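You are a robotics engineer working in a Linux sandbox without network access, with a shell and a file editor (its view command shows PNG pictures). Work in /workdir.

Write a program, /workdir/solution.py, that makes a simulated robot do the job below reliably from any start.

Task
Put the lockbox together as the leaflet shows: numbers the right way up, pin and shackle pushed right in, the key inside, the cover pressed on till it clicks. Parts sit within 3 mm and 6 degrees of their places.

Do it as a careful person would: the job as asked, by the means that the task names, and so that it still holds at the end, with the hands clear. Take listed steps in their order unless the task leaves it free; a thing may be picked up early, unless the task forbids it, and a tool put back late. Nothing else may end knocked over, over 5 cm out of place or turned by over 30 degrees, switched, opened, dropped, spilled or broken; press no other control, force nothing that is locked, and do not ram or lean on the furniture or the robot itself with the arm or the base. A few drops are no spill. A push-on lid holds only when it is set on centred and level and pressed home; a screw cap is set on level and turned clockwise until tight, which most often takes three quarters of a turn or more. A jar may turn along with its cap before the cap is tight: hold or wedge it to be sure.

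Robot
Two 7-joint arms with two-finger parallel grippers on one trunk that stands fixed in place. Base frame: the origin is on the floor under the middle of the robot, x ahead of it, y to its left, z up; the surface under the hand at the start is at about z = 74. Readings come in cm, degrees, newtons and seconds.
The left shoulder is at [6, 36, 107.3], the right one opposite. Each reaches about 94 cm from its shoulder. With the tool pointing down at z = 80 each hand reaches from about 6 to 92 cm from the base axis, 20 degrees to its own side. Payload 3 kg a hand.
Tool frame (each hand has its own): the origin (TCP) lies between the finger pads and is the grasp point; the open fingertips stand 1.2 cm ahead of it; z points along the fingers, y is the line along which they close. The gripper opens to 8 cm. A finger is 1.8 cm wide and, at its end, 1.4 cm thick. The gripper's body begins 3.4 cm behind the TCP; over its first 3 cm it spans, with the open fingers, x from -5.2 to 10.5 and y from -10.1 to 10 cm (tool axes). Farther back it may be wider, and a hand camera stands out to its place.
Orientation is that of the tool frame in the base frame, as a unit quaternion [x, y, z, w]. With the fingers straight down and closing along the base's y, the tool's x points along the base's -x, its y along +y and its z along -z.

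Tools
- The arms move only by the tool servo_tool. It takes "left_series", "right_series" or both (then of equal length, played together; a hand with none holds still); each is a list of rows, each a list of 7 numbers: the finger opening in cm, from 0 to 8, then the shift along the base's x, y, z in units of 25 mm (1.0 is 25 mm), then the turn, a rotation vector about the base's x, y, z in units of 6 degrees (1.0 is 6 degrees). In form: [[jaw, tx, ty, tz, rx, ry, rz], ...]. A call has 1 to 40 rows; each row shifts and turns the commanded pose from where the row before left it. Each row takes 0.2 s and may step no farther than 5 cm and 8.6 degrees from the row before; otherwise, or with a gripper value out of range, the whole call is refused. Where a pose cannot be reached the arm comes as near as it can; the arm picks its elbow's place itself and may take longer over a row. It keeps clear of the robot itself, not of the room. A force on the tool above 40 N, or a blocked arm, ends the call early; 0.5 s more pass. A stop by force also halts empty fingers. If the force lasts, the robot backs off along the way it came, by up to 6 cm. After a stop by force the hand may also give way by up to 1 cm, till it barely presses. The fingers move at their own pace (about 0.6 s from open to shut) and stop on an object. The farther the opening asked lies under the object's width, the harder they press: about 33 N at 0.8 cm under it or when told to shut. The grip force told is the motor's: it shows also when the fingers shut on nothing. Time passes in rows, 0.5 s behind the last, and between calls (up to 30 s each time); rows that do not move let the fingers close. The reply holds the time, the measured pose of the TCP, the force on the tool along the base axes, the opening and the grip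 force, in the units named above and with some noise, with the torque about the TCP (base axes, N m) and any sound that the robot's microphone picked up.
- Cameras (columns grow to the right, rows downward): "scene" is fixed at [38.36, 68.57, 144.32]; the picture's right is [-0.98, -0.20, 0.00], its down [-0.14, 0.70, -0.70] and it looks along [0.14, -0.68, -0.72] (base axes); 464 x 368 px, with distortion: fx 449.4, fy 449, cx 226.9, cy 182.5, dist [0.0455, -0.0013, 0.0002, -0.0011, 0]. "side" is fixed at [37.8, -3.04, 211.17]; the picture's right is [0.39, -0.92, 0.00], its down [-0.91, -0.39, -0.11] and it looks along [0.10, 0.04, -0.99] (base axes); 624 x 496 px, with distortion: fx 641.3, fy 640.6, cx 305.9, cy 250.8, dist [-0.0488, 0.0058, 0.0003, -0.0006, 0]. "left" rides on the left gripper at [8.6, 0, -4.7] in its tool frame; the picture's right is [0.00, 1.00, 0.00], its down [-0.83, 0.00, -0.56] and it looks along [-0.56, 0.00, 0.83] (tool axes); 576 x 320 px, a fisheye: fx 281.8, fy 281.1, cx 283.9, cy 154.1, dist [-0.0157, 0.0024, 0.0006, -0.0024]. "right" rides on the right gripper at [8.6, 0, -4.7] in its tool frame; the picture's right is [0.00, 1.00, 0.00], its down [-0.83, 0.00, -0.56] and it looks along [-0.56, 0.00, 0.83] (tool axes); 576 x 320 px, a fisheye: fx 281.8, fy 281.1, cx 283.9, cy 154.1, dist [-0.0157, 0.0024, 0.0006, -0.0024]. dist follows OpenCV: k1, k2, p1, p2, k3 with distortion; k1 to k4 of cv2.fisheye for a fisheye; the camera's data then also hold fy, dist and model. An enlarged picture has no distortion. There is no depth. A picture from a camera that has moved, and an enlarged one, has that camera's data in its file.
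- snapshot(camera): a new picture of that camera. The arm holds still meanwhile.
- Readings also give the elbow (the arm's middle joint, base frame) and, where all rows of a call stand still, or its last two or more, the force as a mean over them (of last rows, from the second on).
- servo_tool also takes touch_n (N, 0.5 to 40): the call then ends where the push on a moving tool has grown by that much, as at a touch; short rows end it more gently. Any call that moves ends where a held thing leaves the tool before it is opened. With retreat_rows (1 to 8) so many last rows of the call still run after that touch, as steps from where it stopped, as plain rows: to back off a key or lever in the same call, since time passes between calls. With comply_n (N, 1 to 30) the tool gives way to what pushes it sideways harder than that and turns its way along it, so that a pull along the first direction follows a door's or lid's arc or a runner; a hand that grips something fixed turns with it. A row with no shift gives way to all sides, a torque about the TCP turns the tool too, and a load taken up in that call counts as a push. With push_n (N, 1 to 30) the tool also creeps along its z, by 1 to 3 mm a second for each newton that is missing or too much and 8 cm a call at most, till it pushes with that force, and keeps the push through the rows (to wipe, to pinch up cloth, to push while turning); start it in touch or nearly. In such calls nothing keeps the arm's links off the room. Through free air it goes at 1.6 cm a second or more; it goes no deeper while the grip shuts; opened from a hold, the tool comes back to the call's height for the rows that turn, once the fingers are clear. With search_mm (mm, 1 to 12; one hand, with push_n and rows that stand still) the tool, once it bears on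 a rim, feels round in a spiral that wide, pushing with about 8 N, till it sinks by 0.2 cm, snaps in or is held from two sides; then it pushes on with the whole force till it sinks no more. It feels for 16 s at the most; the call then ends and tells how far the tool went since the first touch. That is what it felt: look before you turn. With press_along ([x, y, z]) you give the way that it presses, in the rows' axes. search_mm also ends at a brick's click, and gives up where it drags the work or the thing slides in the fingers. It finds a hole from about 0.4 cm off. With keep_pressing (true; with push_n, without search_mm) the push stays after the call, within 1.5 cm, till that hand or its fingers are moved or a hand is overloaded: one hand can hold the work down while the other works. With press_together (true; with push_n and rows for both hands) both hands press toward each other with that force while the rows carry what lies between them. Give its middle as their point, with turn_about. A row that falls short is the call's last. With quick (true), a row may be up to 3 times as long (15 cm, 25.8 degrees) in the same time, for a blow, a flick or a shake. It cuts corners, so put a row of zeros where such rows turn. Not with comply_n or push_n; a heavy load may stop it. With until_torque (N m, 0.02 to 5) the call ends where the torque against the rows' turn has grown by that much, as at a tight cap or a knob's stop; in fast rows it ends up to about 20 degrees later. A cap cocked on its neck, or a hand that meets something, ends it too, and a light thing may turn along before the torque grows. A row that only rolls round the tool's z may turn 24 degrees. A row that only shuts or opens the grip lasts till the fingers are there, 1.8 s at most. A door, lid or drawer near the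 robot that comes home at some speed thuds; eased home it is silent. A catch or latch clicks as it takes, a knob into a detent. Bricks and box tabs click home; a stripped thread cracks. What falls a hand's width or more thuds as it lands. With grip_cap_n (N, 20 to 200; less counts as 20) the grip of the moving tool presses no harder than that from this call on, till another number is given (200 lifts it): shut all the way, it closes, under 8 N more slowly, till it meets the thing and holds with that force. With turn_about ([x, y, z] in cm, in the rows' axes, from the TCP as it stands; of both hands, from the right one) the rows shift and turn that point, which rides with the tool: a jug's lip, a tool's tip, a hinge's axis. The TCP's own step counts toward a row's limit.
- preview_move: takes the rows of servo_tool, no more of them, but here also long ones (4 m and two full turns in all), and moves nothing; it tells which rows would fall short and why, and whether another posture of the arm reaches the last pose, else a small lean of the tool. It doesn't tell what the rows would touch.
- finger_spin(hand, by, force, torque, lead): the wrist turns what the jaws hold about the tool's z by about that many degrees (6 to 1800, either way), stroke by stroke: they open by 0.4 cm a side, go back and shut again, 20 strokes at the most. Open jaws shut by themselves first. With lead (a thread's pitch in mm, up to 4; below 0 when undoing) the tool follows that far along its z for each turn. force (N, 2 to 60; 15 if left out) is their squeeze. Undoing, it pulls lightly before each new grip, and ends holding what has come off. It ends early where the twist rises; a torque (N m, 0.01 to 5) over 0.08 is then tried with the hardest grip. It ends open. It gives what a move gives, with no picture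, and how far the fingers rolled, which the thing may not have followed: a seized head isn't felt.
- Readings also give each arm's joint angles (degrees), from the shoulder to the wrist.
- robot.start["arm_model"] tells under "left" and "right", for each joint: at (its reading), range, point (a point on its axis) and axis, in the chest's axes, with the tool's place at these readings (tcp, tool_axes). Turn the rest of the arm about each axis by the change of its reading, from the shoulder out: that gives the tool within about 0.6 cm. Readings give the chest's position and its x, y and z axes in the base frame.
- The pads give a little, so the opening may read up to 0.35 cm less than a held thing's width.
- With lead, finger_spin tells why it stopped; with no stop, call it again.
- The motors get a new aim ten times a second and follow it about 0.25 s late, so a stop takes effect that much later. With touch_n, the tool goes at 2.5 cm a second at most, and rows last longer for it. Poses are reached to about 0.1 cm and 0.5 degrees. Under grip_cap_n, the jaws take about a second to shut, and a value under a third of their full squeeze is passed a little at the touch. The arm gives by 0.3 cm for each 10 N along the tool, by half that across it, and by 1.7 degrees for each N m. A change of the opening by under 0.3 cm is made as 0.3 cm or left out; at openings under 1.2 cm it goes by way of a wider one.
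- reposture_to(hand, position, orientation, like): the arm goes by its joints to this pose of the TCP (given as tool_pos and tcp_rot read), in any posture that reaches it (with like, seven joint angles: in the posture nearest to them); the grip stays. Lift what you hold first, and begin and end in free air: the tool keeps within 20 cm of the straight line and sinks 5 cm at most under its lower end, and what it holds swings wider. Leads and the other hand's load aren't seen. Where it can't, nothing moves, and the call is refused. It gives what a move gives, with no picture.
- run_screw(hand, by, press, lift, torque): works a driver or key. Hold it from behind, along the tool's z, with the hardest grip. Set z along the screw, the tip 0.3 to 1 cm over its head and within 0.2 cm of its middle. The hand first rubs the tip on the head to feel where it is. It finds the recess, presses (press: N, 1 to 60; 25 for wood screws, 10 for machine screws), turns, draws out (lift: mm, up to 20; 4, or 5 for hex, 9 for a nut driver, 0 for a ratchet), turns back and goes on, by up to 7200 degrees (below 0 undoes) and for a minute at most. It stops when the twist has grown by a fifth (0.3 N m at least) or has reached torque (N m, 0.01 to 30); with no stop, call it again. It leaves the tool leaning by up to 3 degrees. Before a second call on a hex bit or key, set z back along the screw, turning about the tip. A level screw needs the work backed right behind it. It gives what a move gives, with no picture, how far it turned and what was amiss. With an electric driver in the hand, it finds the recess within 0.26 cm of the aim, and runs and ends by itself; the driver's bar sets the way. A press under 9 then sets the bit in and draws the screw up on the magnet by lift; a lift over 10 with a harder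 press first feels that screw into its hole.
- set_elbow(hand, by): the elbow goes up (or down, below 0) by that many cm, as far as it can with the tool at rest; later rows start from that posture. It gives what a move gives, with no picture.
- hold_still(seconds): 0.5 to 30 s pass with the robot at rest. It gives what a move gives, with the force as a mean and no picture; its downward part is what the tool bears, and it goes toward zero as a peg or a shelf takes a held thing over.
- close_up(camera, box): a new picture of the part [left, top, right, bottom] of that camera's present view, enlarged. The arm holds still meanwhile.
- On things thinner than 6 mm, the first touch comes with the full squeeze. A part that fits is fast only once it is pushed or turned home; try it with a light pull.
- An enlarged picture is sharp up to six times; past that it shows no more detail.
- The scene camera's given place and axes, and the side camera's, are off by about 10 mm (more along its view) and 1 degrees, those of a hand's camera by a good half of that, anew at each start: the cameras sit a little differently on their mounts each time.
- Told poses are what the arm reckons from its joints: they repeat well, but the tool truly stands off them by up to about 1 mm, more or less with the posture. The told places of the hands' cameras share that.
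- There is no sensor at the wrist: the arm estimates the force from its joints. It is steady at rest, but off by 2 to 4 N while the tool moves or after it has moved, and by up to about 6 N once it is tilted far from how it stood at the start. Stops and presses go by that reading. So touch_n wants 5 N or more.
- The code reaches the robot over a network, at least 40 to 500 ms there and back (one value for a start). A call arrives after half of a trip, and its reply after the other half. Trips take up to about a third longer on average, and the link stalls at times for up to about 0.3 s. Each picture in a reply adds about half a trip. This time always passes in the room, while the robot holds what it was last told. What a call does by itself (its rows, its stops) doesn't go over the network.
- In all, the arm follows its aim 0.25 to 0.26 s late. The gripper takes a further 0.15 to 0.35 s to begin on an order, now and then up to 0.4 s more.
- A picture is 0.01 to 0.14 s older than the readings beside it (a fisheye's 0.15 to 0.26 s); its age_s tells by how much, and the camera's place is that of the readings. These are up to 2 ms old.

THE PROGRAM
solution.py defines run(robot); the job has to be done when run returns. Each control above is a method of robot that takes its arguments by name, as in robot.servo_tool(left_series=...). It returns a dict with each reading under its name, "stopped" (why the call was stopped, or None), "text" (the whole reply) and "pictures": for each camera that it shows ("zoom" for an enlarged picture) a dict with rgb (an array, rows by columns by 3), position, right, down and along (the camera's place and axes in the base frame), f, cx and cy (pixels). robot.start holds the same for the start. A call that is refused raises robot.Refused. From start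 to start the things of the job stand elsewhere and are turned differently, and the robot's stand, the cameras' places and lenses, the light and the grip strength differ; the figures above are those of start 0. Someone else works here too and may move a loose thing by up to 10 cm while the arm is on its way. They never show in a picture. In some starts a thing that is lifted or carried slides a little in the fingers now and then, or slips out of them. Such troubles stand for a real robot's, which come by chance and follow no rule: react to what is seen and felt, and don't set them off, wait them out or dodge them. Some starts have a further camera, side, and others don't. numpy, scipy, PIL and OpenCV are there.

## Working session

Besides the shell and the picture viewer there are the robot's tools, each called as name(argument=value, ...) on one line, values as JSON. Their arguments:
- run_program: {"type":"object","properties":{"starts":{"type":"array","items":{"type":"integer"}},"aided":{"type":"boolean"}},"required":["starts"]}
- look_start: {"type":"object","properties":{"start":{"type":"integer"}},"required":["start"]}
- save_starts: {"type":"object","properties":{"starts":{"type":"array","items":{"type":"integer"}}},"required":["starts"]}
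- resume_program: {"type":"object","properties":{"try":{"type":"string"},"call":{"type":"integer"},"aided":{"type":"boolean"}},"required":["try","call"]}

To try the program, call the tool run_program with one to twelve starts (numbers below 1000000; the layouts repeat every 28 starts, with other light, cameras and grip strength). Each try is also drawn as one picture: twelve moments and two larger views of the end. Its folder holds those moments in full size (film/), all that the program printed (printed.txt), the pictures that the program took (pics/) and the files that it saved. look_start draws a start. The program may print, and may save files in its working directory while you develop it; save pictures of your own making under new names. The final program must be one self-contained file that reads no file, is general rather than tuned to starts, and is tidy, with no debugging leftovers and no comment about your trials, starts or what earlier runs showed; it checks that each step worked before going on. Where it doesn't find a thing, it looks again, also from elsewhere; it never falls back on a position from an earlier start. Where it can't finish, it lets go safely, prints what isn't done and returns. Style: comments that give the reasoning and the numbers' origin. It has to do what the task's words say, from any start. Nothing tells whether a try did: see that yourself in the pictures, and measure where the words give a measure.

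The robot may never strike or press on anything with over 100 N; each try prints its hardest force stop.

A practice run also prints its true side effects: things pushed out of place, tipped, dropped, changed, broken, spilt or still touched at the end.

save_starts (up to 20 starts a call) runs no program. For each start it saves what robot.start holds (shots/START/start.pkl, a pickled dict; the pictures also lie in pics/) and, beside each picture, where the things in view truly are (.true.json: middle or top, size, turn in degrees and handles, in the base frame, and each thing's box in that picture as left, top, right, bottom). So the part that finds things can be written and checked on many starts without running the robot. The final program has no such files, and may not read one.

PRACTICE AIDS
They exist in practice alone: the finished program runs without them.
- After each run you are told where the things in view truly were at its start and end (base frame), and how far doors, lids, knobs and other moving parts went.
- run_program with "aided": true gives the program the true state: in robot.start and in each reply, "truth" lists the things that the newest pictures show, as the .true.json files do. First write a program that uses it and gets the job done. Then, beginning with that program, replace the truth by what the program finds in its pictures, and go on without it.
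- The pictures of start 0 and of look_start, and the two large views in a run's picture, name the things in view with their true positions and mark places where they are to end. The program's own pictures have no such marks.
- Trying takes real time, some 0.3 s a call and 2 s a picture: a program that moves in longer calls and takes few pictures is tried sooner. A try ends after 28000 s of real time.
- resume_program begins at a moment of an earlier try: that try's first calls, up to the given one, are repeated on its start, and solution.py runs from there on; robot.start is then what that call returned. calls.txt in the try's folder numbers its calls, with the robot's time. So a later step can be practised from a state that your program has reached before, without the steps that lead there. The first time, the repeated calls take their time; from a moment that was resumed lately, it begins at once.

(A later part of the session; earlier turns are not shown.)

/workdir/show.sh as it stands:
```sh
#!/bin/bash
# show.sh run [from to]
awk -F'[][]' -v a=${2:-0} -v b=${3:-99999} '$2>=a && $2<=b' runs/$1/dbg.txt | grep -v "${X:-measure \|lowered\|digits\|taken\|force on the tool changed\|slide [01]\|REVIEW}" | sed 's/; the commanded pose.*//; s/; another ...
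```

run_program(starts=[2,5])

```text
start 2: the program ran to its end; ended at 756 s after 537 calls; force stops 1, the hardest at 40 N; side effects: none; picture: runs/034_start2/film.png
truly, at the start (base frame, cm): lockbox case middle [64.4, 7.2, 75.9], turned -59.0 degrees; number wheel middle [37.1, 3.4, 75.5], turned -150.0 degrees; number wheel middle [50.9, 9.8, 75.5], turned -157.0 degrees; number wheel middle [41.7, -15.0, 75.5], turned 178.0 degrees; axle pin middle [54.8, -28.9, 74.5], turned 93.0 degrees; steel shackle middle [70.5, -12.2, 76.2], turned -99.0 degrees; door key middle [50.3, 16.5, 74.5], turned 67.0 degrees; lockbox cover middle [63.4, 20.9, 75.2], turned 79.0 degrees; cover rest block middle [62.0, 34.0, 75.2], turned -90.0 degrees; wheel holder middle [56.0, -10.0, 74.8], turned -90.0 degrees; shackle block middle [69.2, -12.0, 74.9], turned -99.0 degrees; leaflet middle [88.7, 14.2, 87.3], turned -93.0 degrees
truly, at the end (base frame, cm): lockbox case middle [35.7, -7.9, 75.9], turned -59.0 degrees; number wheel middle [34.9, -6.2, 76.9], turned -59.0 degrees; number wheel middle [36.8, -9.3, 76.8], turned -59.0 degrees; number wheel middle [35.8, -7.7, 76.8], turned -59.0 degrees; axle pin middle [36.3, -8.5, 76.9], turned -60.0 degrees; steel shackle middle [42.9, -3.5, 76.0], turned -59.0 degrees; door key middle [31.3, -10.6, 76.5], turned -58.0 degrees; lockbox cover middle [35.7, -7.9, 77.9], turned -59.0 degrees; cover rest block middle [62.0, 34.0, 75.2], turned -90.0 degrees
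the left hand has lost what it held; looking again
the lockbox is together

start 5: the program ran to its end; ended at 1557 s after 1266 calls; force stops 0; side effects: none; picture: runs/034_start5/film.png
truly, at the start (base frame, cm): lockbox case middle [63.2, 16.8, 75.9], turned 180.0 degrees; number wheel middle [61.5, -28.3, 75.5], turned -144.0 degrees; number wheel middle [78.0, -9.3, 75.5], turned 82.0 degrees; number wheel middle [62.1, 5.2, 75.5], turned 179.0 degrees; axle pin middle [52.2, -30.5, 74.5], turned -78.0 degrees; steel shackle middle [88.1, -23.4, 76.2], turned -75.0 degrees; door key middle [76.3, 11.7, 74.5], turned 48.0 degrees; lockbox cover middle [76.6, 26.3, 76.5], turned -86.0 degrees; wheel holder middle [71.0, -20.0, 74.8], turned -90.0 degrees; cover rest block middle [76.6, 26.3, 75.2], turned -86.0 degrees; shackle block middle [86.8, -23.8, 74.9], turned -75.0 degrees
truly, at the end (base frame, cm): lockbox case middle [43.8, 1.3, 75.9], turned -166.0 degrees; number wheel middle [45.7, 1.5, 76.8], turned -166.0 degrees; number wheel middle [42.2, 0.6, 76.8], turned -166.0 degrees; number wheel middle [43.9, 1.1, 76.8], turned -166.0 degrees; axle pin middle [43.1, 0.8, 76.9], turned -166.0 degrees; steel shackle middle [47.6, -10.1, 74.4], turned -161.0 degrees; door key middle [76.3, 11.7, 74.5], turned 48.0 degrees; lockbox cover middle [76.6, 26.3, 76.5], turned -86.0 degrees
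the left hand has lost what it held; looking again
the wheel 1 doesn't go in; looking again
the fingers were stopped on their way to the case; looking again
the left hand has lost what it held; looking again
the shackle isn't where it was seen; looking again
the left hand has lost what it held; looking again
there is no way to get at the shackle; looking again
there is no way to get at the shackle; looking again
there is no way to get at the shackle; looking again
there is no way to get at the shackle; looking again
there is no way to get at the shackle; looking again
there is no way to get at the shackle; looking again
there is no way to get at the shackle; looking again
there is no way to get at the shackle; looking again
there is no way to get at the shackle; looking again
not done: shackle, key, cover
```

```bash
cd /workdir; X="measure \|lowered\|digits\|taken\|force on the tool changed\|slide [01]\|REVIEW\|review.*True" ./show.sh 034_start2 | tail -32; echo;  X="measure \|digits\|taken\|slide [01]\|REVIEW\|review.*True" ./show.sh 034_start5 0 800 | cut -c1-140 | grep -v "lowered.*\[ *-\?0\.[01].* -\?0\.[01].* -\?0\.[01][0-9]* *\] \["
```

```text
[250] 355s   slide_home True [-0.06 -0.04  0.02  0.06 -0.43 -0.31] [ 3.2 -4.2  1.3]
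[257] 364s PLAN shackle : shackle at [ 70.8 -12.3] -99, right arm, cost 0.4 (grip 0 lean 0) 
[275] 390s   held shackle 0.81 [ 0.02 -0.01 -0.   -0.02 -0.42  0.5 ]
[289] 408s   slide_home True [-0.04  0.05  0.1   0.06  0.22  0.13] [ 4.1  1.7 -1.5]
[299] 422s PLAN key : key at [50.5 16.5] 66, left arm, cost 0.1 (grip 0 lean 0) 
[324] 458s   held key 0.91 [ 0.07  0.   -0.11 -0.16 -0.38  0.03]
[337] 473s PLAN cover : cover at [63.5 20.8] 78, left arm, cost 0.2 (grip 0 lean 5) 
[357] 505s   held cover 1.00 [ 0.02 -0.    0.58  0.3   0.26 -0.08]
[362] 513s   press_on False [-0.01 -0.01  0.57] [ 0.4 -0.2 -2.6]
[370] 522s   held cover 1.00 [ 0.    0.01 -0.02 -0.57  0.23  0.08]
[375] 530s   press_on False [ 0.03 -0.    0.6 ] [ 1.1 -1.2 -2.5]
[383] 539s   held cover 0.99 [-0.01 -0.01  0.01  0.18  0.02 -0.01]
[388] 547s   press_on False [-0.09 -0.06  0.61] [-0.5 -0.3  0.4]
[393] 551s    stop stopped in row 8 (left hand): the held thing left the tool
[393] 554s !! the left hand has lost what it held; looking again
[441] 612s   review cover False 
[446] 617s   review cover False 
[451] 626s   review cover False 
[451] 626s SURVEY case(36.0 -7.7 -59) cover(39.5 -15.0 -52)
[451] 626s PLAN cover : cover at [ 39.5 -15. ] -52, left arm, cost 0.4 (grip 0 lean 25) 
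[475] 661s   held cover 1.00 [ 0.05  0.01  0.03 -0.02 -0.24  0.1 ]
[480] 669s   press_on False [ 0.05 -0.04  0.53] [-0.9  0.1 -2. ]
[486] 676s   held cover 0.99 [-0.   -0.    0.    0.23  0.01 -0.  ]
[491] 684s   press_on False [-0.01 -0.03  0.63] [ 0.1 -0.2  0.6]
[497] 690s   held cover 0.99 [-0.    0.01 -0.01 -0.03  0.06 -0.04]
[502] 698s   press_on False [0.02 0.01 0.57] [-1.   0.1 -1.2]
[510] 707s   held cover 0.99 [ 0.   -0.    0.   -0.02  0.   -0.02]
[515] 717s   press_on True [-0.05 -0.02  0.06] [-0.7 -0.6 -5.9]
[524] 737s   unwound left [-9.5, -48.8, -10.9, 164.6, -9.0, 64.0, -12.8]
[529] 744s   review cover False 
[537] 756s !! the lockbox is together
[537] 756s real 416s pics 94

[12] 11s cal left 1.00 [ 0.46 -0.48  0.02  0.44  0.33 -0.35]
[21] 17s cal right 1.00 [ 0.24 -0.64  0.2   0.09 -0.25 -0.17]
[60] 57s    stop stopped in row 28 (right hand): the force on the tool changed by as much as was asked; the []
[61] 64s table 73.980 [-0.2  0.3  1.2]
[61] 64s SURVEY case(63.2 16.8 179) cover(76.6 26.3 -85) key(76.4 11.7 47) pin(52.2 -30.6 -78) shackle(88.5 -23.3 -74) wheel(62.1 5.3 0) whe
[61] 64s PLAN wheel 1 : case at [63.2 16.8] 179, left arm, cost 1.2 (grip 0 lean 0) -> [44.  0.] -165
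[79] 91s    stop stopped in row 5 (left hand): the held thing left the tool
[79] 93s !! the left hand has lost what it held; looking again
[109] 127s   unwound left [-9.3, -48.8, -10.9, 164.7, -9.2, 64.0, -12.3]
[119] 137s SURVEY case(63.3 16.8 179) cover(76.7 26.3 -86) key(76.5 11.8 49) pin(52.2 -30.5 -78) shackle(88.4 -23.3 -74) wheel(62.2 5.2 0) w
[119] 137s PLAN wheel 1 : case at [63.3 16.8] 179, left arm, cost 1.2 (grip 0 lean 0) -> [44.  0.] -165
[135] 162s   lowered [-0.01 -0.    0.05] [ 0.5 -0.6 -1.8] rows left None
[144] 174s    stop stopped in row 18 (left hand): the force on the tool changed by as much as was asked; the  []
[148] 183s PLAN wheel 1 : wheel at [ 61.6 -28.3] 36, right arm, cost 0.1 (grip 0 lean 0) 
[155] 194s PLAN wheel 1 : wheel at [ 61.5 -28.2] -143, right arm, cost 0.1 (grip 0 lean 0) 
[161] 202s   lowered [-0.02 -0.04 -0.  ] [0.2 0.3 1.3] rows left None
[170] 215s   held wheel 0.78 [ 0.18  0.   -0.28 -0.03  7.11 -0.55]
[175] 218s    stop stopped in row 11 (right hand): the force on the tool changed by as much as was asked; the []
[175] 221s   lowered [0.03 0.02 1.21] [1.1 0.6 0.4] rows left None
[181] 227s   held wheel 0.78 [ 0.    0.   -0.01 -0.   -0.2  -0.23]
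[186] 230s    stop stopped in row 14 (right hand): the force on the tool changed by as much as was asked; the []
[186] 234s   lowered [0.12 0.08 0.3 ] [ 1.  -0.5  1.2] rows left None
[194] 242s   held wheel 0.82 [ 0.28  0.    0.04 -0.    1.35 -0.19]
[199] 246s    stop stopped in row 10 (right hand): the force on the tool changed by as much as was asked; the []
[199] 248s   lowered [0.02 0.06 1.5 ] [ 0.6 -0.2  1.1] rows left None
[202] 252s !! the wheel 1 doesn't go in; looking again
[207] 259s    stop stopped in row 18 (right hand): the force on the tool changed by as much as was asked; the []
[207] 263s   lowered [-0.02 -0.07  0.32] [ 0.6 -0.5  2.1] rows left None
[244] 304s   unwound left [-9.3, -48.9, -11.0, 164.5, -9.0, 64.2, -12.6]
[260] 324s   review wheel 1 False 
[261] 324s   review wheel 2 False 
[262] 324s   review wheel 3 False 
[268] 328s   review wheel 1 False 
[269] 328s   review wheel 2 False 
[270] 328s   review wheel 3 False 
[276] 334s   review wheel 1 False 
[277] 334s   review wheel 2 False 
[278] 334s   review wheel 3 False 
[278] 334s SURVEY case(44.2 -0.0 -166) cover(76.9 26.4 -85) key(76.4 11.8 47) pin(52.2 -30.5 -78) shackle(84.7 -24.4 105) wheel(62.1 5.3 0) 
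[278] 334s PLAN wheel 1 : case at [44.2 -0. ] -166, left arm, cost 0.0 (grip 0 lean 0) -> [44.  0.] -31
[295] 359s    stop stopped in row 4 (left hand): the force on the tool changed by as much as was asked; the c []
[295] 361s   lowered [-0.06  0.01  2.37] [ 0.7 -0.8 -2.3] rows left None
[295] 361s !! the fingers were stopped on their way to the case; looking again
[338] 410s   review wheel 1 False 
[339] 410s   review wheel 2 False 
[340] 410s   review wheel 3 False 
[346] 415s   review wheel 1 False 
[347] 415s   review wheel 2 False 
[348] 415s   review wheel 3 False 
[353] 426s   unwound right [-9.4, -48.9, -11.0, 164.7, -9.0, 63.9, -12.7]
[359] 432s   review wheel 1 False 
[360] 432s   review wheel 2 False 
[361] 432s   review wheel 3 False 
[361] 432s SURVEY case(44.2 -0.0 -166) cover(76.7 26.3 -85) key(76.4 11.7 47) pin(52.2 -30.6 -78) shackle(88.5 -23.4 -74) wheel(62.1 5.2 0) 
[361] 432s PLAN wheel 1 : wheel at [ 61.9 -28.1] 35, right arm, cost 0.1 (grip 0 lean 0) 
[365] 443s PLAN wheel 1 : wheel at [ 61.9 -28. ] -144, right arm, cost 0.1 (grip 0 lean 0) 
[380] 463s   held wheel 0.70 [ 0.01 -0.   -0.01  0.   -0.64  0.09]
[384] 469s   lowered [ 0.03 -0.   -0.04] [-1.1  0.6  1. ] rows left None
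[394] 484s PLAN wheel 2 : wheel at [62.1  5.2] 0, left arm, cost 0.2 (grip 0 lean 0) 
[402] 499s PLAN wheel 2 : wheel at [62.1  5.2] 179, left arm, cost 0.2 (grip 0 lean 0) 
[414] 514s   lowered [-0.   -0.01  0.02] [ 0.5 -0.1 -2.8] rows left None
[418] 518s    stop stopped in row 6 (left hand): the held thing left the tool
[418] 519s !! the left hand has lost what it held; looking again
[464] 575s   review wheel 2 False 
[465] 575s   review wheel 3 False 
[471] 579s   review wheel 2 False 
[472] 579s   review wheel 3 False 
[477] 584s   review wheel 2 False 
[478] 584s   review wheel 3 False 
[478] 584s SURVEY case(44.1 -0.0 -166) cover(76.7 26.3 -85) key(76.4 11.8 49) pin(52.2 -30.6 -77) shackle(88.5 -23.4 -74) wheel(77.9 -9.3 80
[478] 584s PLAN wheel 2 : wheel at [54.8  3.6] 2, left arm, cost 0.1 (grip 0 lean 0) 
[487] 602s PLAN wheel 2 : wheel at [54.8  3.5] 2, left arm, cost 0.1 (grip 0 lean 0) 
[502] 622s   held wheel 0.58 [ 0.07  0.01 -0.01 -0.   -0.62 -0.04]
[513] 642s   unwound left [-9.4, -48.9, -10.8, 164.6, -9.1, 64.1, -12.8]
[518] 649s PLAN wheel 3 : wheel at [77.9 -9.3] 80, right arm, cost 0.5 (grip 0 lean 0) 
[527] 665s PLAN wheel 3 : wheel at [78.  -9.3] 82, right arm, cost 0.5 (grip 0 lean 0) 
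[540] 683s   held wheel 0.61 [-0.1  -0.01  0.    0.   -0.35 -0.36]
[545] 691s   lowered [ 0.02  0.04 -0.  ] [-0.7 -1.2  0.7] rows left None
[554] 700s PLAN pin : pin at [ 52.2 -30.6] -77, right arm, cost 0.2 (grip 0 lean 0) 
[568] 721s   lowered [-0.06 -0.    0.05] [-0.3  0.   1.7] rows left None
[577] 737s   held pin 0.92 [ 0.08 -0.01 -0.02  0.   -0.39  0.45]
[593] 759s   slide_home True [-0.04 -0.15  0.02 -0.01 -0.41  0.04] [-3.2 -2.7  0.5]
[603] 769s PLAN shackle : shackle at [ 88.5 -23.4] -74, right arm, cost 3.4 (grip 2 lean 23) -> [ 58. -10.] -74
[616] 787s   lowered [ 0.    0.06 -0.04] [ 1.3 -0.9  0.7] rows left None
[626] 808s PLAN shackle : shackle at [ 58. -10.] -74, left arm, cost 0.5 (grip 0 lean 0) 
[631] 816s   unwound right [-9.5, -48.9, -10.8, 164.7, -9.1, 64.0, -12.7]
[635] 822s !! the shackle isn't where it was seen; looking again
[677] 869s   review shackle False 
[683] 873s   review shackle False 
[689] 880s   review shackle False 
[689] 880s SURVEY case(44.3 0.1 -166) cover(76.9 26.4 -85) key(76.5 11.7 47) shackle(58.1 -10.0 -73)
[689] 880s PLAN shackle : shackle at [ 58.1 -10. ] -73, left arm, cost 0.5 (grip 0 lean 0) 
[714] 916s   held shackle 0.95 [ 0.03 -0.01 -0.01  0.1  -0.44  0.02]
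[724] 928s   slide_home False [ 0.08  3.29  0.14  0.46 -0.22 -0.24] [ 1.3 -5.7 -1.1]
[732] 936s   held shackle 0.56 [-0.13 -0.06  0.19  0.2  -2.16  0.26]
[740] 944s    stop stopped in row 8 (left hand): the held thing left the tool
[740] 946s !! the left hand has lost what it held; looking again
[782] 996s   review shackle False [-0.99  4.15 -2.38 -2.99  0.55  5.97]
[788] 1000s   review shackle False [-0.69  4.17 -2.38 -3.    0.27  2.99]
[794] 1007s   review shackle False [-0.82  3.91 -2.21 -4.49  0.41  4.48]
[794] 1007s SURVEY case(43.9 1.2 -165) shackle(47.7 -10.6 -161) cover(76.7 26.3 -86) key(76.4 11.7 47)
[794] 1007s PLAN shackle : none
[794] 1007s !! there is no way to get at the shackle; looking again
```

```bash
cd /workdir; ls; wc -l src/*; cat build.sh; cat show.sh
```

```text
__pycache__
base.py
build.sh
c1.py
c2.py
c3.py
c4.py
d1.py
d2.py
d3.py
d4.py
d5.py
d6.py
dbg.py
dev.py
e1.py
e2.py
e3.py
e4.py
ed.py
exp.py
exp_a.py
exp_b.py
exp_c.py
exp_d.py
exp_e.py
exp_f.py
exp_g.py
geo0.py
lay.py
m0.py
m1.py
m2.py
m3.py
m4.py
m5.py
m6.py
mont.py
p1.py
pics
runs
s1.py
s2.py
s3.py
s4.py
s5.py
s6.py
shots
show.sh
solution.py
src
start0
t1.py
t2.py
t3.py
t4.py
t5.py
u1.py
u2.py
u3.py
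u4.py
u5.py
v
xlib.py
   76 src/10_geom.py
  260 src/20_view.py
  198 src/30_parts.py
  182 src/40_arm.py
  253 src/50_find.py
  187 src/60_scene.py
  271 src/70_plan.py
  471 src/80_job.py
 1898 total
#!/bin/bash
# usage: build.sh [extra files appended]
cd /workdir; cat src/[0-8]*.py "$@" > solution.py; python3 -m py_compile solution.py && wc -l solution.py
#!/bin/bash
# show.sh run [from to]
awk -F'[][]' -v a=${2:-0} -v b=${3:-99999} '$2>=a && $2<=b' runs/$1/dbg.txt | grep -v "${X:-measure \|lowered\|digits\|taken\|force on the tool changed\|slide [01]\|REVIEW}" | sed 's/; the commanded pose.*//; s/; another posture.*/ (other posture)/; s/(1 is at the shoulder)//; s/hand would fall short: row[^(]*//' | cut -c1-${W:-150}
```

```bash
cd /workdir; cat src/10_geom.py src/20_view.py
```

```text
import contextlib
import functools
import itertools
import math
from collections import Counter, namedtuple
from dataclasses import dataclass, field, replace

import cv2
import numpy as np
from scipy import ndimage
from scipy.spatial.transform import Rotation

# ---------------------------------------------------------------------------
# Poses: 4 x 4 matrices, cm and degrees
# ---------------------------------------------------------------------------

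X, Y, Z = np.eye(3)


def unit(v):
    v = np.asarray(v, float)
    return v / np.maximum(np.linalg.norm(v, axis=-1, keepdims=True), 1e-12)


def pose(place=(0, 0, 0), axes=np.eye(3)):
    T = np.eye(4)
    T[:3, :3], T[:3, 3] = axes, place
    return T


def shift(x, y, z):
    return pose((x, y, z))


def turn(axis, degrees=1.0):
    return pose(axes=Rotation.from_rotvec(np.asarray(axis, float) * degrees, degrees=True).as_matrix())


def inverse(T):
    return pose(-T[:3, :3].T @ T[:3, 3], T[:3, :3].T)


def carry(T, points):
    return np.asarray(points, float) @ T[:3, :3].T + T[:3, 3]


def rotation_vector(T):
    return Rotation.from_matrix(T[:3, :3]).as_rotvec(degrees=True)


def as_pose(six):
    """Pose from a shift (cm) and a rotation vector (degrees)."""
    return pose(six[:3]) @ turn(six[3:])


def as_six(T):
    return np.r_[T[:3, 3], rotation_vector(T)]


def yaw_of(T):
    return math.degrees(math.atan2(T[1, 0], T[0, 0]))


def gap(A, B):
    """Distance and angle between two poses."""
    return np.linalg.norm(A[:3, 3] - B[:3, 3]), np.linalg.norm(rotation_vector(inverse(A) @ B))


def between(A, B, share):
    """The pose that lies this share of the straight way from A to B."""
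    return pose(A[:3, 3] + share * (B[:3, 3] - A[:3, 3]),
                (turn(rotation_vector(B @ inverse(A)), share) @ A)[:3, :3])


def raised(T, by):
    return shift(0, 0, by) @ T


# ---------------------------------------------------------------------------
# Pictures, and fitting a part's edges to them
# ---------------------------------------------------------------------------

class View:
    """An enlarged (hence undistorted) picture, the pose of the tool, and that of the camera on the tool."""

    def __init__(self, picture, tool, mount):
        self.rgb = picture["rgb"]
        self.f, self.centre = picture["f"], np.array([picture["cx"], picture["cy"]])
        self.tool, self.camera = tool, tool @ mount
        self.channels = {}

    @property
    def eye(self):
        return self.camera[:3, 3]

    def project(self, points):
        seen = carry(inverse(self.camera), points)
        return seen[..., :2] / np.maximum(seen[..., 2:], 1e-3) * self.f + self.centre

    def rays(self, pixels):
        flat = (np.asarray(pixels, float) - self.centre) / self.f
        return unit(np.concatenate([flat, np.ones_like(flat[..., :1])], -1) @ self.camera[:3, :3].T)

    def on_level(self, pixels, z):
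        rays = self.rays(pixels)
        return self.eye + rays * ((z - self.eye[2]) / rays[..., 2:])

    def channel(self, name):
        """A picture in which the part is dark. Logarithms make a step independent of the light."""
        if name not in self.channels:
            logs = np.log(cv2.GaussianBlur(self.rgb.astype(np.float32), (0, 0), 0.9) + 20)
            self.channels[name] = logs @ np.float32(CHANNELS[name])
        return self.channels[name]

    def slopes(self, name, sigma):
        """A channel's slopes, downward and across, after a blur of about sigma pixels."""
        sigma = 1.2 ** round(math.log(max(sigma, 1.0), 1.2))
        if (name, sigma) not in self.channels:
            self.channels[name, sigma] = np.gradient(cv2.GaussianBlur(self.channel(name), (0, 0), sigma) * sigma)
        return self.channels[name, sigma]

    def holds(self, pixels):
        u, v = pixels[..., 0], pixels[..., 1]
        return (u >= 0) & (v >= 0) & (u <= self.rgb.shape[1] - 1) & (v <= self.rgb.shape[0] - 1)

    def sample(self, image, pixels):
        return ndimage.map_coordinates(image, [pixels[..., 1], pixels[..., 0]], order=1, cval=np.nan)


# Weights of log red, green and blue.
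CHANNELS = {"grey": (1 / 3, 1 / 3, 1 / 3), "slate": (1.3, 0.0, -0.3), "brass": (-0.4, -0.6, 1.0),
            "steel": (1.0, 0.0, -1.0), "warm": (-1.0, 0.0, 1.0), "red": (-1.0, 1.0, 0.0)}

# Samples of a part's edges: points, their tangents, and vectors toward the darker side
# (zero where either side may be the darker one).
Edges = namedtuple("Edges", "points along inward")


def join(*edges):
    return Edges(*(np.concatenate(column) for column in zip(*edges)))


def select(edges, keep):
    return Edges(*(column[keep] for column in edges))


def line(a, b, inward, spacing=0.25):
    a, b = np.array(a, float), np.array(b, float)
    length = np.linalg.norm(b - a)
    # The ends are left out: the picture is blurred round a corner.
    margin = min(0.12 / length, 0.2)
    shares = np.linspace(margin, 1 - margin, max(3, int(length / spacing)))[:, None]
    ones = np.ones_like(shares)
    return Edges(a + shares * (b - a), ones * (b - a) / length, ones * np.asarray(inward, float))


def opening(x0, x1, y0, y1, z, dark=1.0):
    """The rim of a rectangular opening in a level face."""
    return join(line((x0, y0, z), (x1, y0, z), Y * dark), line((x0, y1, z), (x1, y1, z), -Y * dark),
                line((x0, y0, z), (x0, y1, z), X * dark), line((x1, y0, z), (x1, y1, z), -X * dark))


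def box_outline(low, high, eye):
    """The edges of a dark box at which a face that the eye sees meets one that it doesn't."""
    corners = np.array([low, high], float)
    seen = np.array([eye < corners[0], eye > corners[1]])
    found = []
    for k in range(3):
        i, j = (k + 1) % 3, (k + 2) % 3
        for side_i, side_j in np.ndindex(2, 2):
            if seen[side_i, i] != seen[side_j, j]:
                ends = corners.copy()
                ends[:, i], ends[:, j] = corners[side_i, i], corners[side_j, j]
                found.append(line(*ends, corners.mean(0) - ends.mean(0)))
    return join(*found)


def rod_outline(axis, along, radius, eye, dark=1.0):
    """Both outlines of a round rod, given points on its axis and its direction there."""
    along = np.broadcast_to(along, axis.shape)
    sight = eye - axis
    sight -= along * (sight * along).sum(1, keepdims=True)
    lean = radius / np.linalg.norm(sight, axis=1, keepdims=True)
    sides = [unit(sight) * lean + sign * np.cross(along, unit(sight)) * np.sqrt(1 - lean ** 2)
             for sign in (1, -1)]
    return join(*(Edges(axis + radius * side, along, -side * dark) for side in sides))


def ring(x, radius, count=48):
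    """A circle round the x axis; inward points to its middle."""
    angle = np.linspace(0, 2 * np.pi, count, endpoint=False)[:, None]
    out = np.cos(angle) * Y + np.sin(angle) * Z
    return Edges(x * X + radius * out, np.cross(X, out), -out)


def placed(T, edges):
    return Edges(carry(T, edges.points), edges.along @ T[:3, :3].T, edges.inward @ T[:3, :3].T)


def facing(edges, eye):
    """How squarely the eye looks at the outer side of each edge, from -1 to 1."""
    return -(unit(eye - edges.points) * edges.inward).sum(1)


def behind_box(points, eye, low, high):
    """Which points a box hides from the eye."""
    way = eye - points
    way = np.where(abs(way) < 1e-9, 1e-9, way)
    a, b = (np.asarray(low) - points) / way, (np.asarray(high) - points) / way
    enter, leave = np.minimum(a, b).max(-1), np.maximum(a, b).min(-1)
    return (enter < leave) & (leave > 0) & (enter < 1)


Trace = namedtuple("Trace", "points pixels normals signed")


def trace(model, T, view, screens):
    """Where a model's visible edges lie in a view; screens are posed boxes that hide things."""
    edges = model(carry(inverse(T), view.eye))
    points = carry(T, edges.points)
    shown = np.ones(len(points), bool)
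    for S, low, high in screens:
        shown &= ~behind_box(carry(inverse(S), points), carry(inverse(S), view.eye), low, high)
    edges, points = select(edges, shown), points[shown]
    pixels = view.project(points)
    normals = unit(view.project(carry(T, edges.points + 0.01 * edges.along)) - pixels)[:, ::-1] * (1, -1)
    darker = (normals * (view.project(carry(T, edges.points + 0.01 * edges.inward)) - pixels)).sum(1)
    return Trace(points, pixels, normals * np.where(darker > 0, -1, 1)[:, None], edges.inward.any(1))


def find_edges(view, channel, traced, reach):
    """For each traced point: how many pixels along its normal the best edge lies, and its slope."""
    steps = np.arange(-reach - 2, reach + 3)
    tangents = traced.normals[:, ::-1] * (1, -1)
    grid = (traced.pixels[:, None, None] + traced.normals[:, None, None] * steps[:, None, None]
            + tangents[:, None, None] * np.array([-3, -1.5, 0, 1.5, 3])[:, None])
    profile = view.sample(view.channel(channel), grid).mean(2)
    slope = (profile[:, 2:] - profile[:, :-2]) / 2
    inside = np.isfinite(slope).all(1)
    slope = np.nan_to_num(np.where(traced.signed[:, None], slope, abs(slope)))
    a, b, c = slope[:, :-2], slope[:, 1:-1], slope[:, 2:]
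    # The root keeps a strong edge farther off from outbidding a clear one close by.
    merit = np.sqrt(np.maximum(b, 0)) * ((b >= a) & (b >= c)) * (1 - 0.6 * (steps[2:-2] / reach) ** 2)
    rows, best = np.arange(len(merit)), merit.argmax(1)
    a, b, c = a[rows, best], b[rows, best], c[rows, best]
    offset = steps[2:-2][best] + np.clip(0.5 * (a - c) / np.minimum(a - 2 * b + c, -1e-9), -0.5, 0.5)
    return offset, np.where(merit[rows, best] > 0, b, 0), inside


FAINTEST_EDGE = 0.012  # slope of the log picture per pixel; the grain stays under half of this

Fit = namedtuple("Fit", "T score information", defaults=[None])


def fit(models, T, views, spread, channel="grey", reach=0.3, screens=(), prior=None):
    """Moves a part's pose T till its edges lie on those of the views.

    models gives the part's edges for an eye (one for all views, or one each). spread tells how far
    the part may be from the prior, along and about its own axes. reach (cm) is how far off an edge
    is looked for at first. The score is the share of the edges in view that were found in place.
    """
    models = models if isinstance(models, list) else [models] * len(views)
    prior = T if prior is None else prior
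    stiffness = np.diag(1 / np.asarray(spread, float) ** 2)
    for share in (1, 1, 0.7, 0.5, 0.3, 0.15, 0, 0):
        rows, misses, trusts, widths, count, near = [], [], [], [], 0, 1.5
        for model, view in zip(models, views):
            traced = trace(model, T, view, screens)
            seen = carry(inverse(view.camera), traced.points)
            if not len(seen):
                continue
            scale = view.f / max(np.median(seen[:, 2]), 1)
            near = max(near, 0.035 * scale)  # the shapes are known to about a third of a millimetre
            pixels = int(np.clip(share * reach * scale, max(3, 0.035 * scale + 1), 60))
            offset, slope, inside = find_edges(view, channel, traced, pixels)
            # How an edge's pixel moves along its normal when its point moves, in the part's axes.
            pull = np.c_[traced.normals, -(traced.normals * seen[:, :2]).sum(1) / seen[:, 2]]
            pull = (pull * view.f / seen[:, 2:]) @ (inverse(T) @ view.camera)[:3, :3].T
            lever = np.cross(carry(inverse(T), traced.points), pull) * math.radians(1)
            good = inside & (slope > FAINTEST_EDGE)
            count += inside.sum()
            rows.append(np.c_[pull, lever][good])
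            misses.append(offset[good])
            trusts.append(np.minimum(slope[good] / (3 * FAINTEST_EDGE), 1))
            widths.append(np.full(good.sum(), pixels / 3))
        if count < 12:
            return Fit(T, 0.0)
        rows, misses, trusts, widths = (np.concatenate(v) for v in (rows, misses, trusts, widths))
        step, away = np.zeros(6), as_six(inverse(prior) @ T)
        for _ in range(6):
            weights = trusts / (1 + ((misses - rows @ step) / widths) ** 2) ** 2 / (2 * widths) ** 2
            information = rows.T @ (rows * weights[:, None]) + stiffness
            step = np.linalg.solve(information, rows.T @ (misses * weights) - stiffness @ away)
        T = T @ as_pose(step)
        score = (abs(misses - rows @ step) < near).sum() / count
    return Fit(T, score, information)


def merits(models, T, views, moves, channel="grey", blur=0.15, screens=()):
    """For each pose T @ move: how well the part's edges meet the blurred edges of the views (-1 to 1)."""
    models = models if isinstance(models, list) else [models] * len(views)
    merit = np.zeros(len(moves))
    for model, view in zip(models, views):
        traced = trace(model, T, view, screens)
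        keep = slice(None, None, 1 + len(traced.points) // 120)
        own = carry(inverse(T), traced.points[keep])
        own = np.float32(np.c_[own, np.ones(len(own))].T)
        down, across = view.slopes(channel, blur * view.f / np.linalg.norm(view.eye - T[:3, 3]))
        normals, (height, width) = np.float32(traced.normals[keep]), down.shape
        lens = np.c_[np.diag([view.f, view.f, 1])[:, :2], (*view.centre, 1), np.zeros(3)]
        projections = np.float32(lens @ inverse(view.camera) @ T @ moves)
        for first in range(0, len(moves), 1000):
            u, v, depth = projections[first:first + 1000].transpose(1, 0, 2) @ own
            u, v = (np.rint(w / np.maximum(depth, 0.1)).astype(np.int32) for w in (u, v))
            inside = (u >= 0) & (v >= 0) & (u < width) & (v < height)
            index = (v * width + u) * inside
            slope = across.take(index) * normals[:, 0] + down.take(index) * normals[:, 1]
            slope = np.where(traced.signed[keep], slope, abs(slope))
            # Saturating the slope counts edges rather than their contrast.
            merit[first:first + 1000] += (np.tanh(slope / 0.12) * inside).sum(1) / max(own.shape[1], 1)
    return merit / len(views)


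def search(models, T, views, moves, channel="grey", blur=0.15, screens=()):
    merit = merits(models, T, views, moves, channel, blur, screens)
    return Fit(T @ moves[merit.argmax()], merit.max())


def grid(*ranges):
    """All poses with each of the six numbers taken from its range, given as (half width, step)."""
    axes = [np.arange(-round(r[0] / r[1]), round(r[0] / r[1]) + 1) * r[1] if r else [0] for r in ranges]
    six = np.stack(np.meshgrid(*axes, indexing="ij"), -1).reshape(-1, 6).astype(float)
    moves = np.tile(np.eye(4), (len(six), 1, 1))
    moves[:, :3, :3] = Rotation.from_rotvec(six[:, 3:], degrees=True).as_matrix()
    moves[:, :3, 3] = six[:, :3]
    return moves
```

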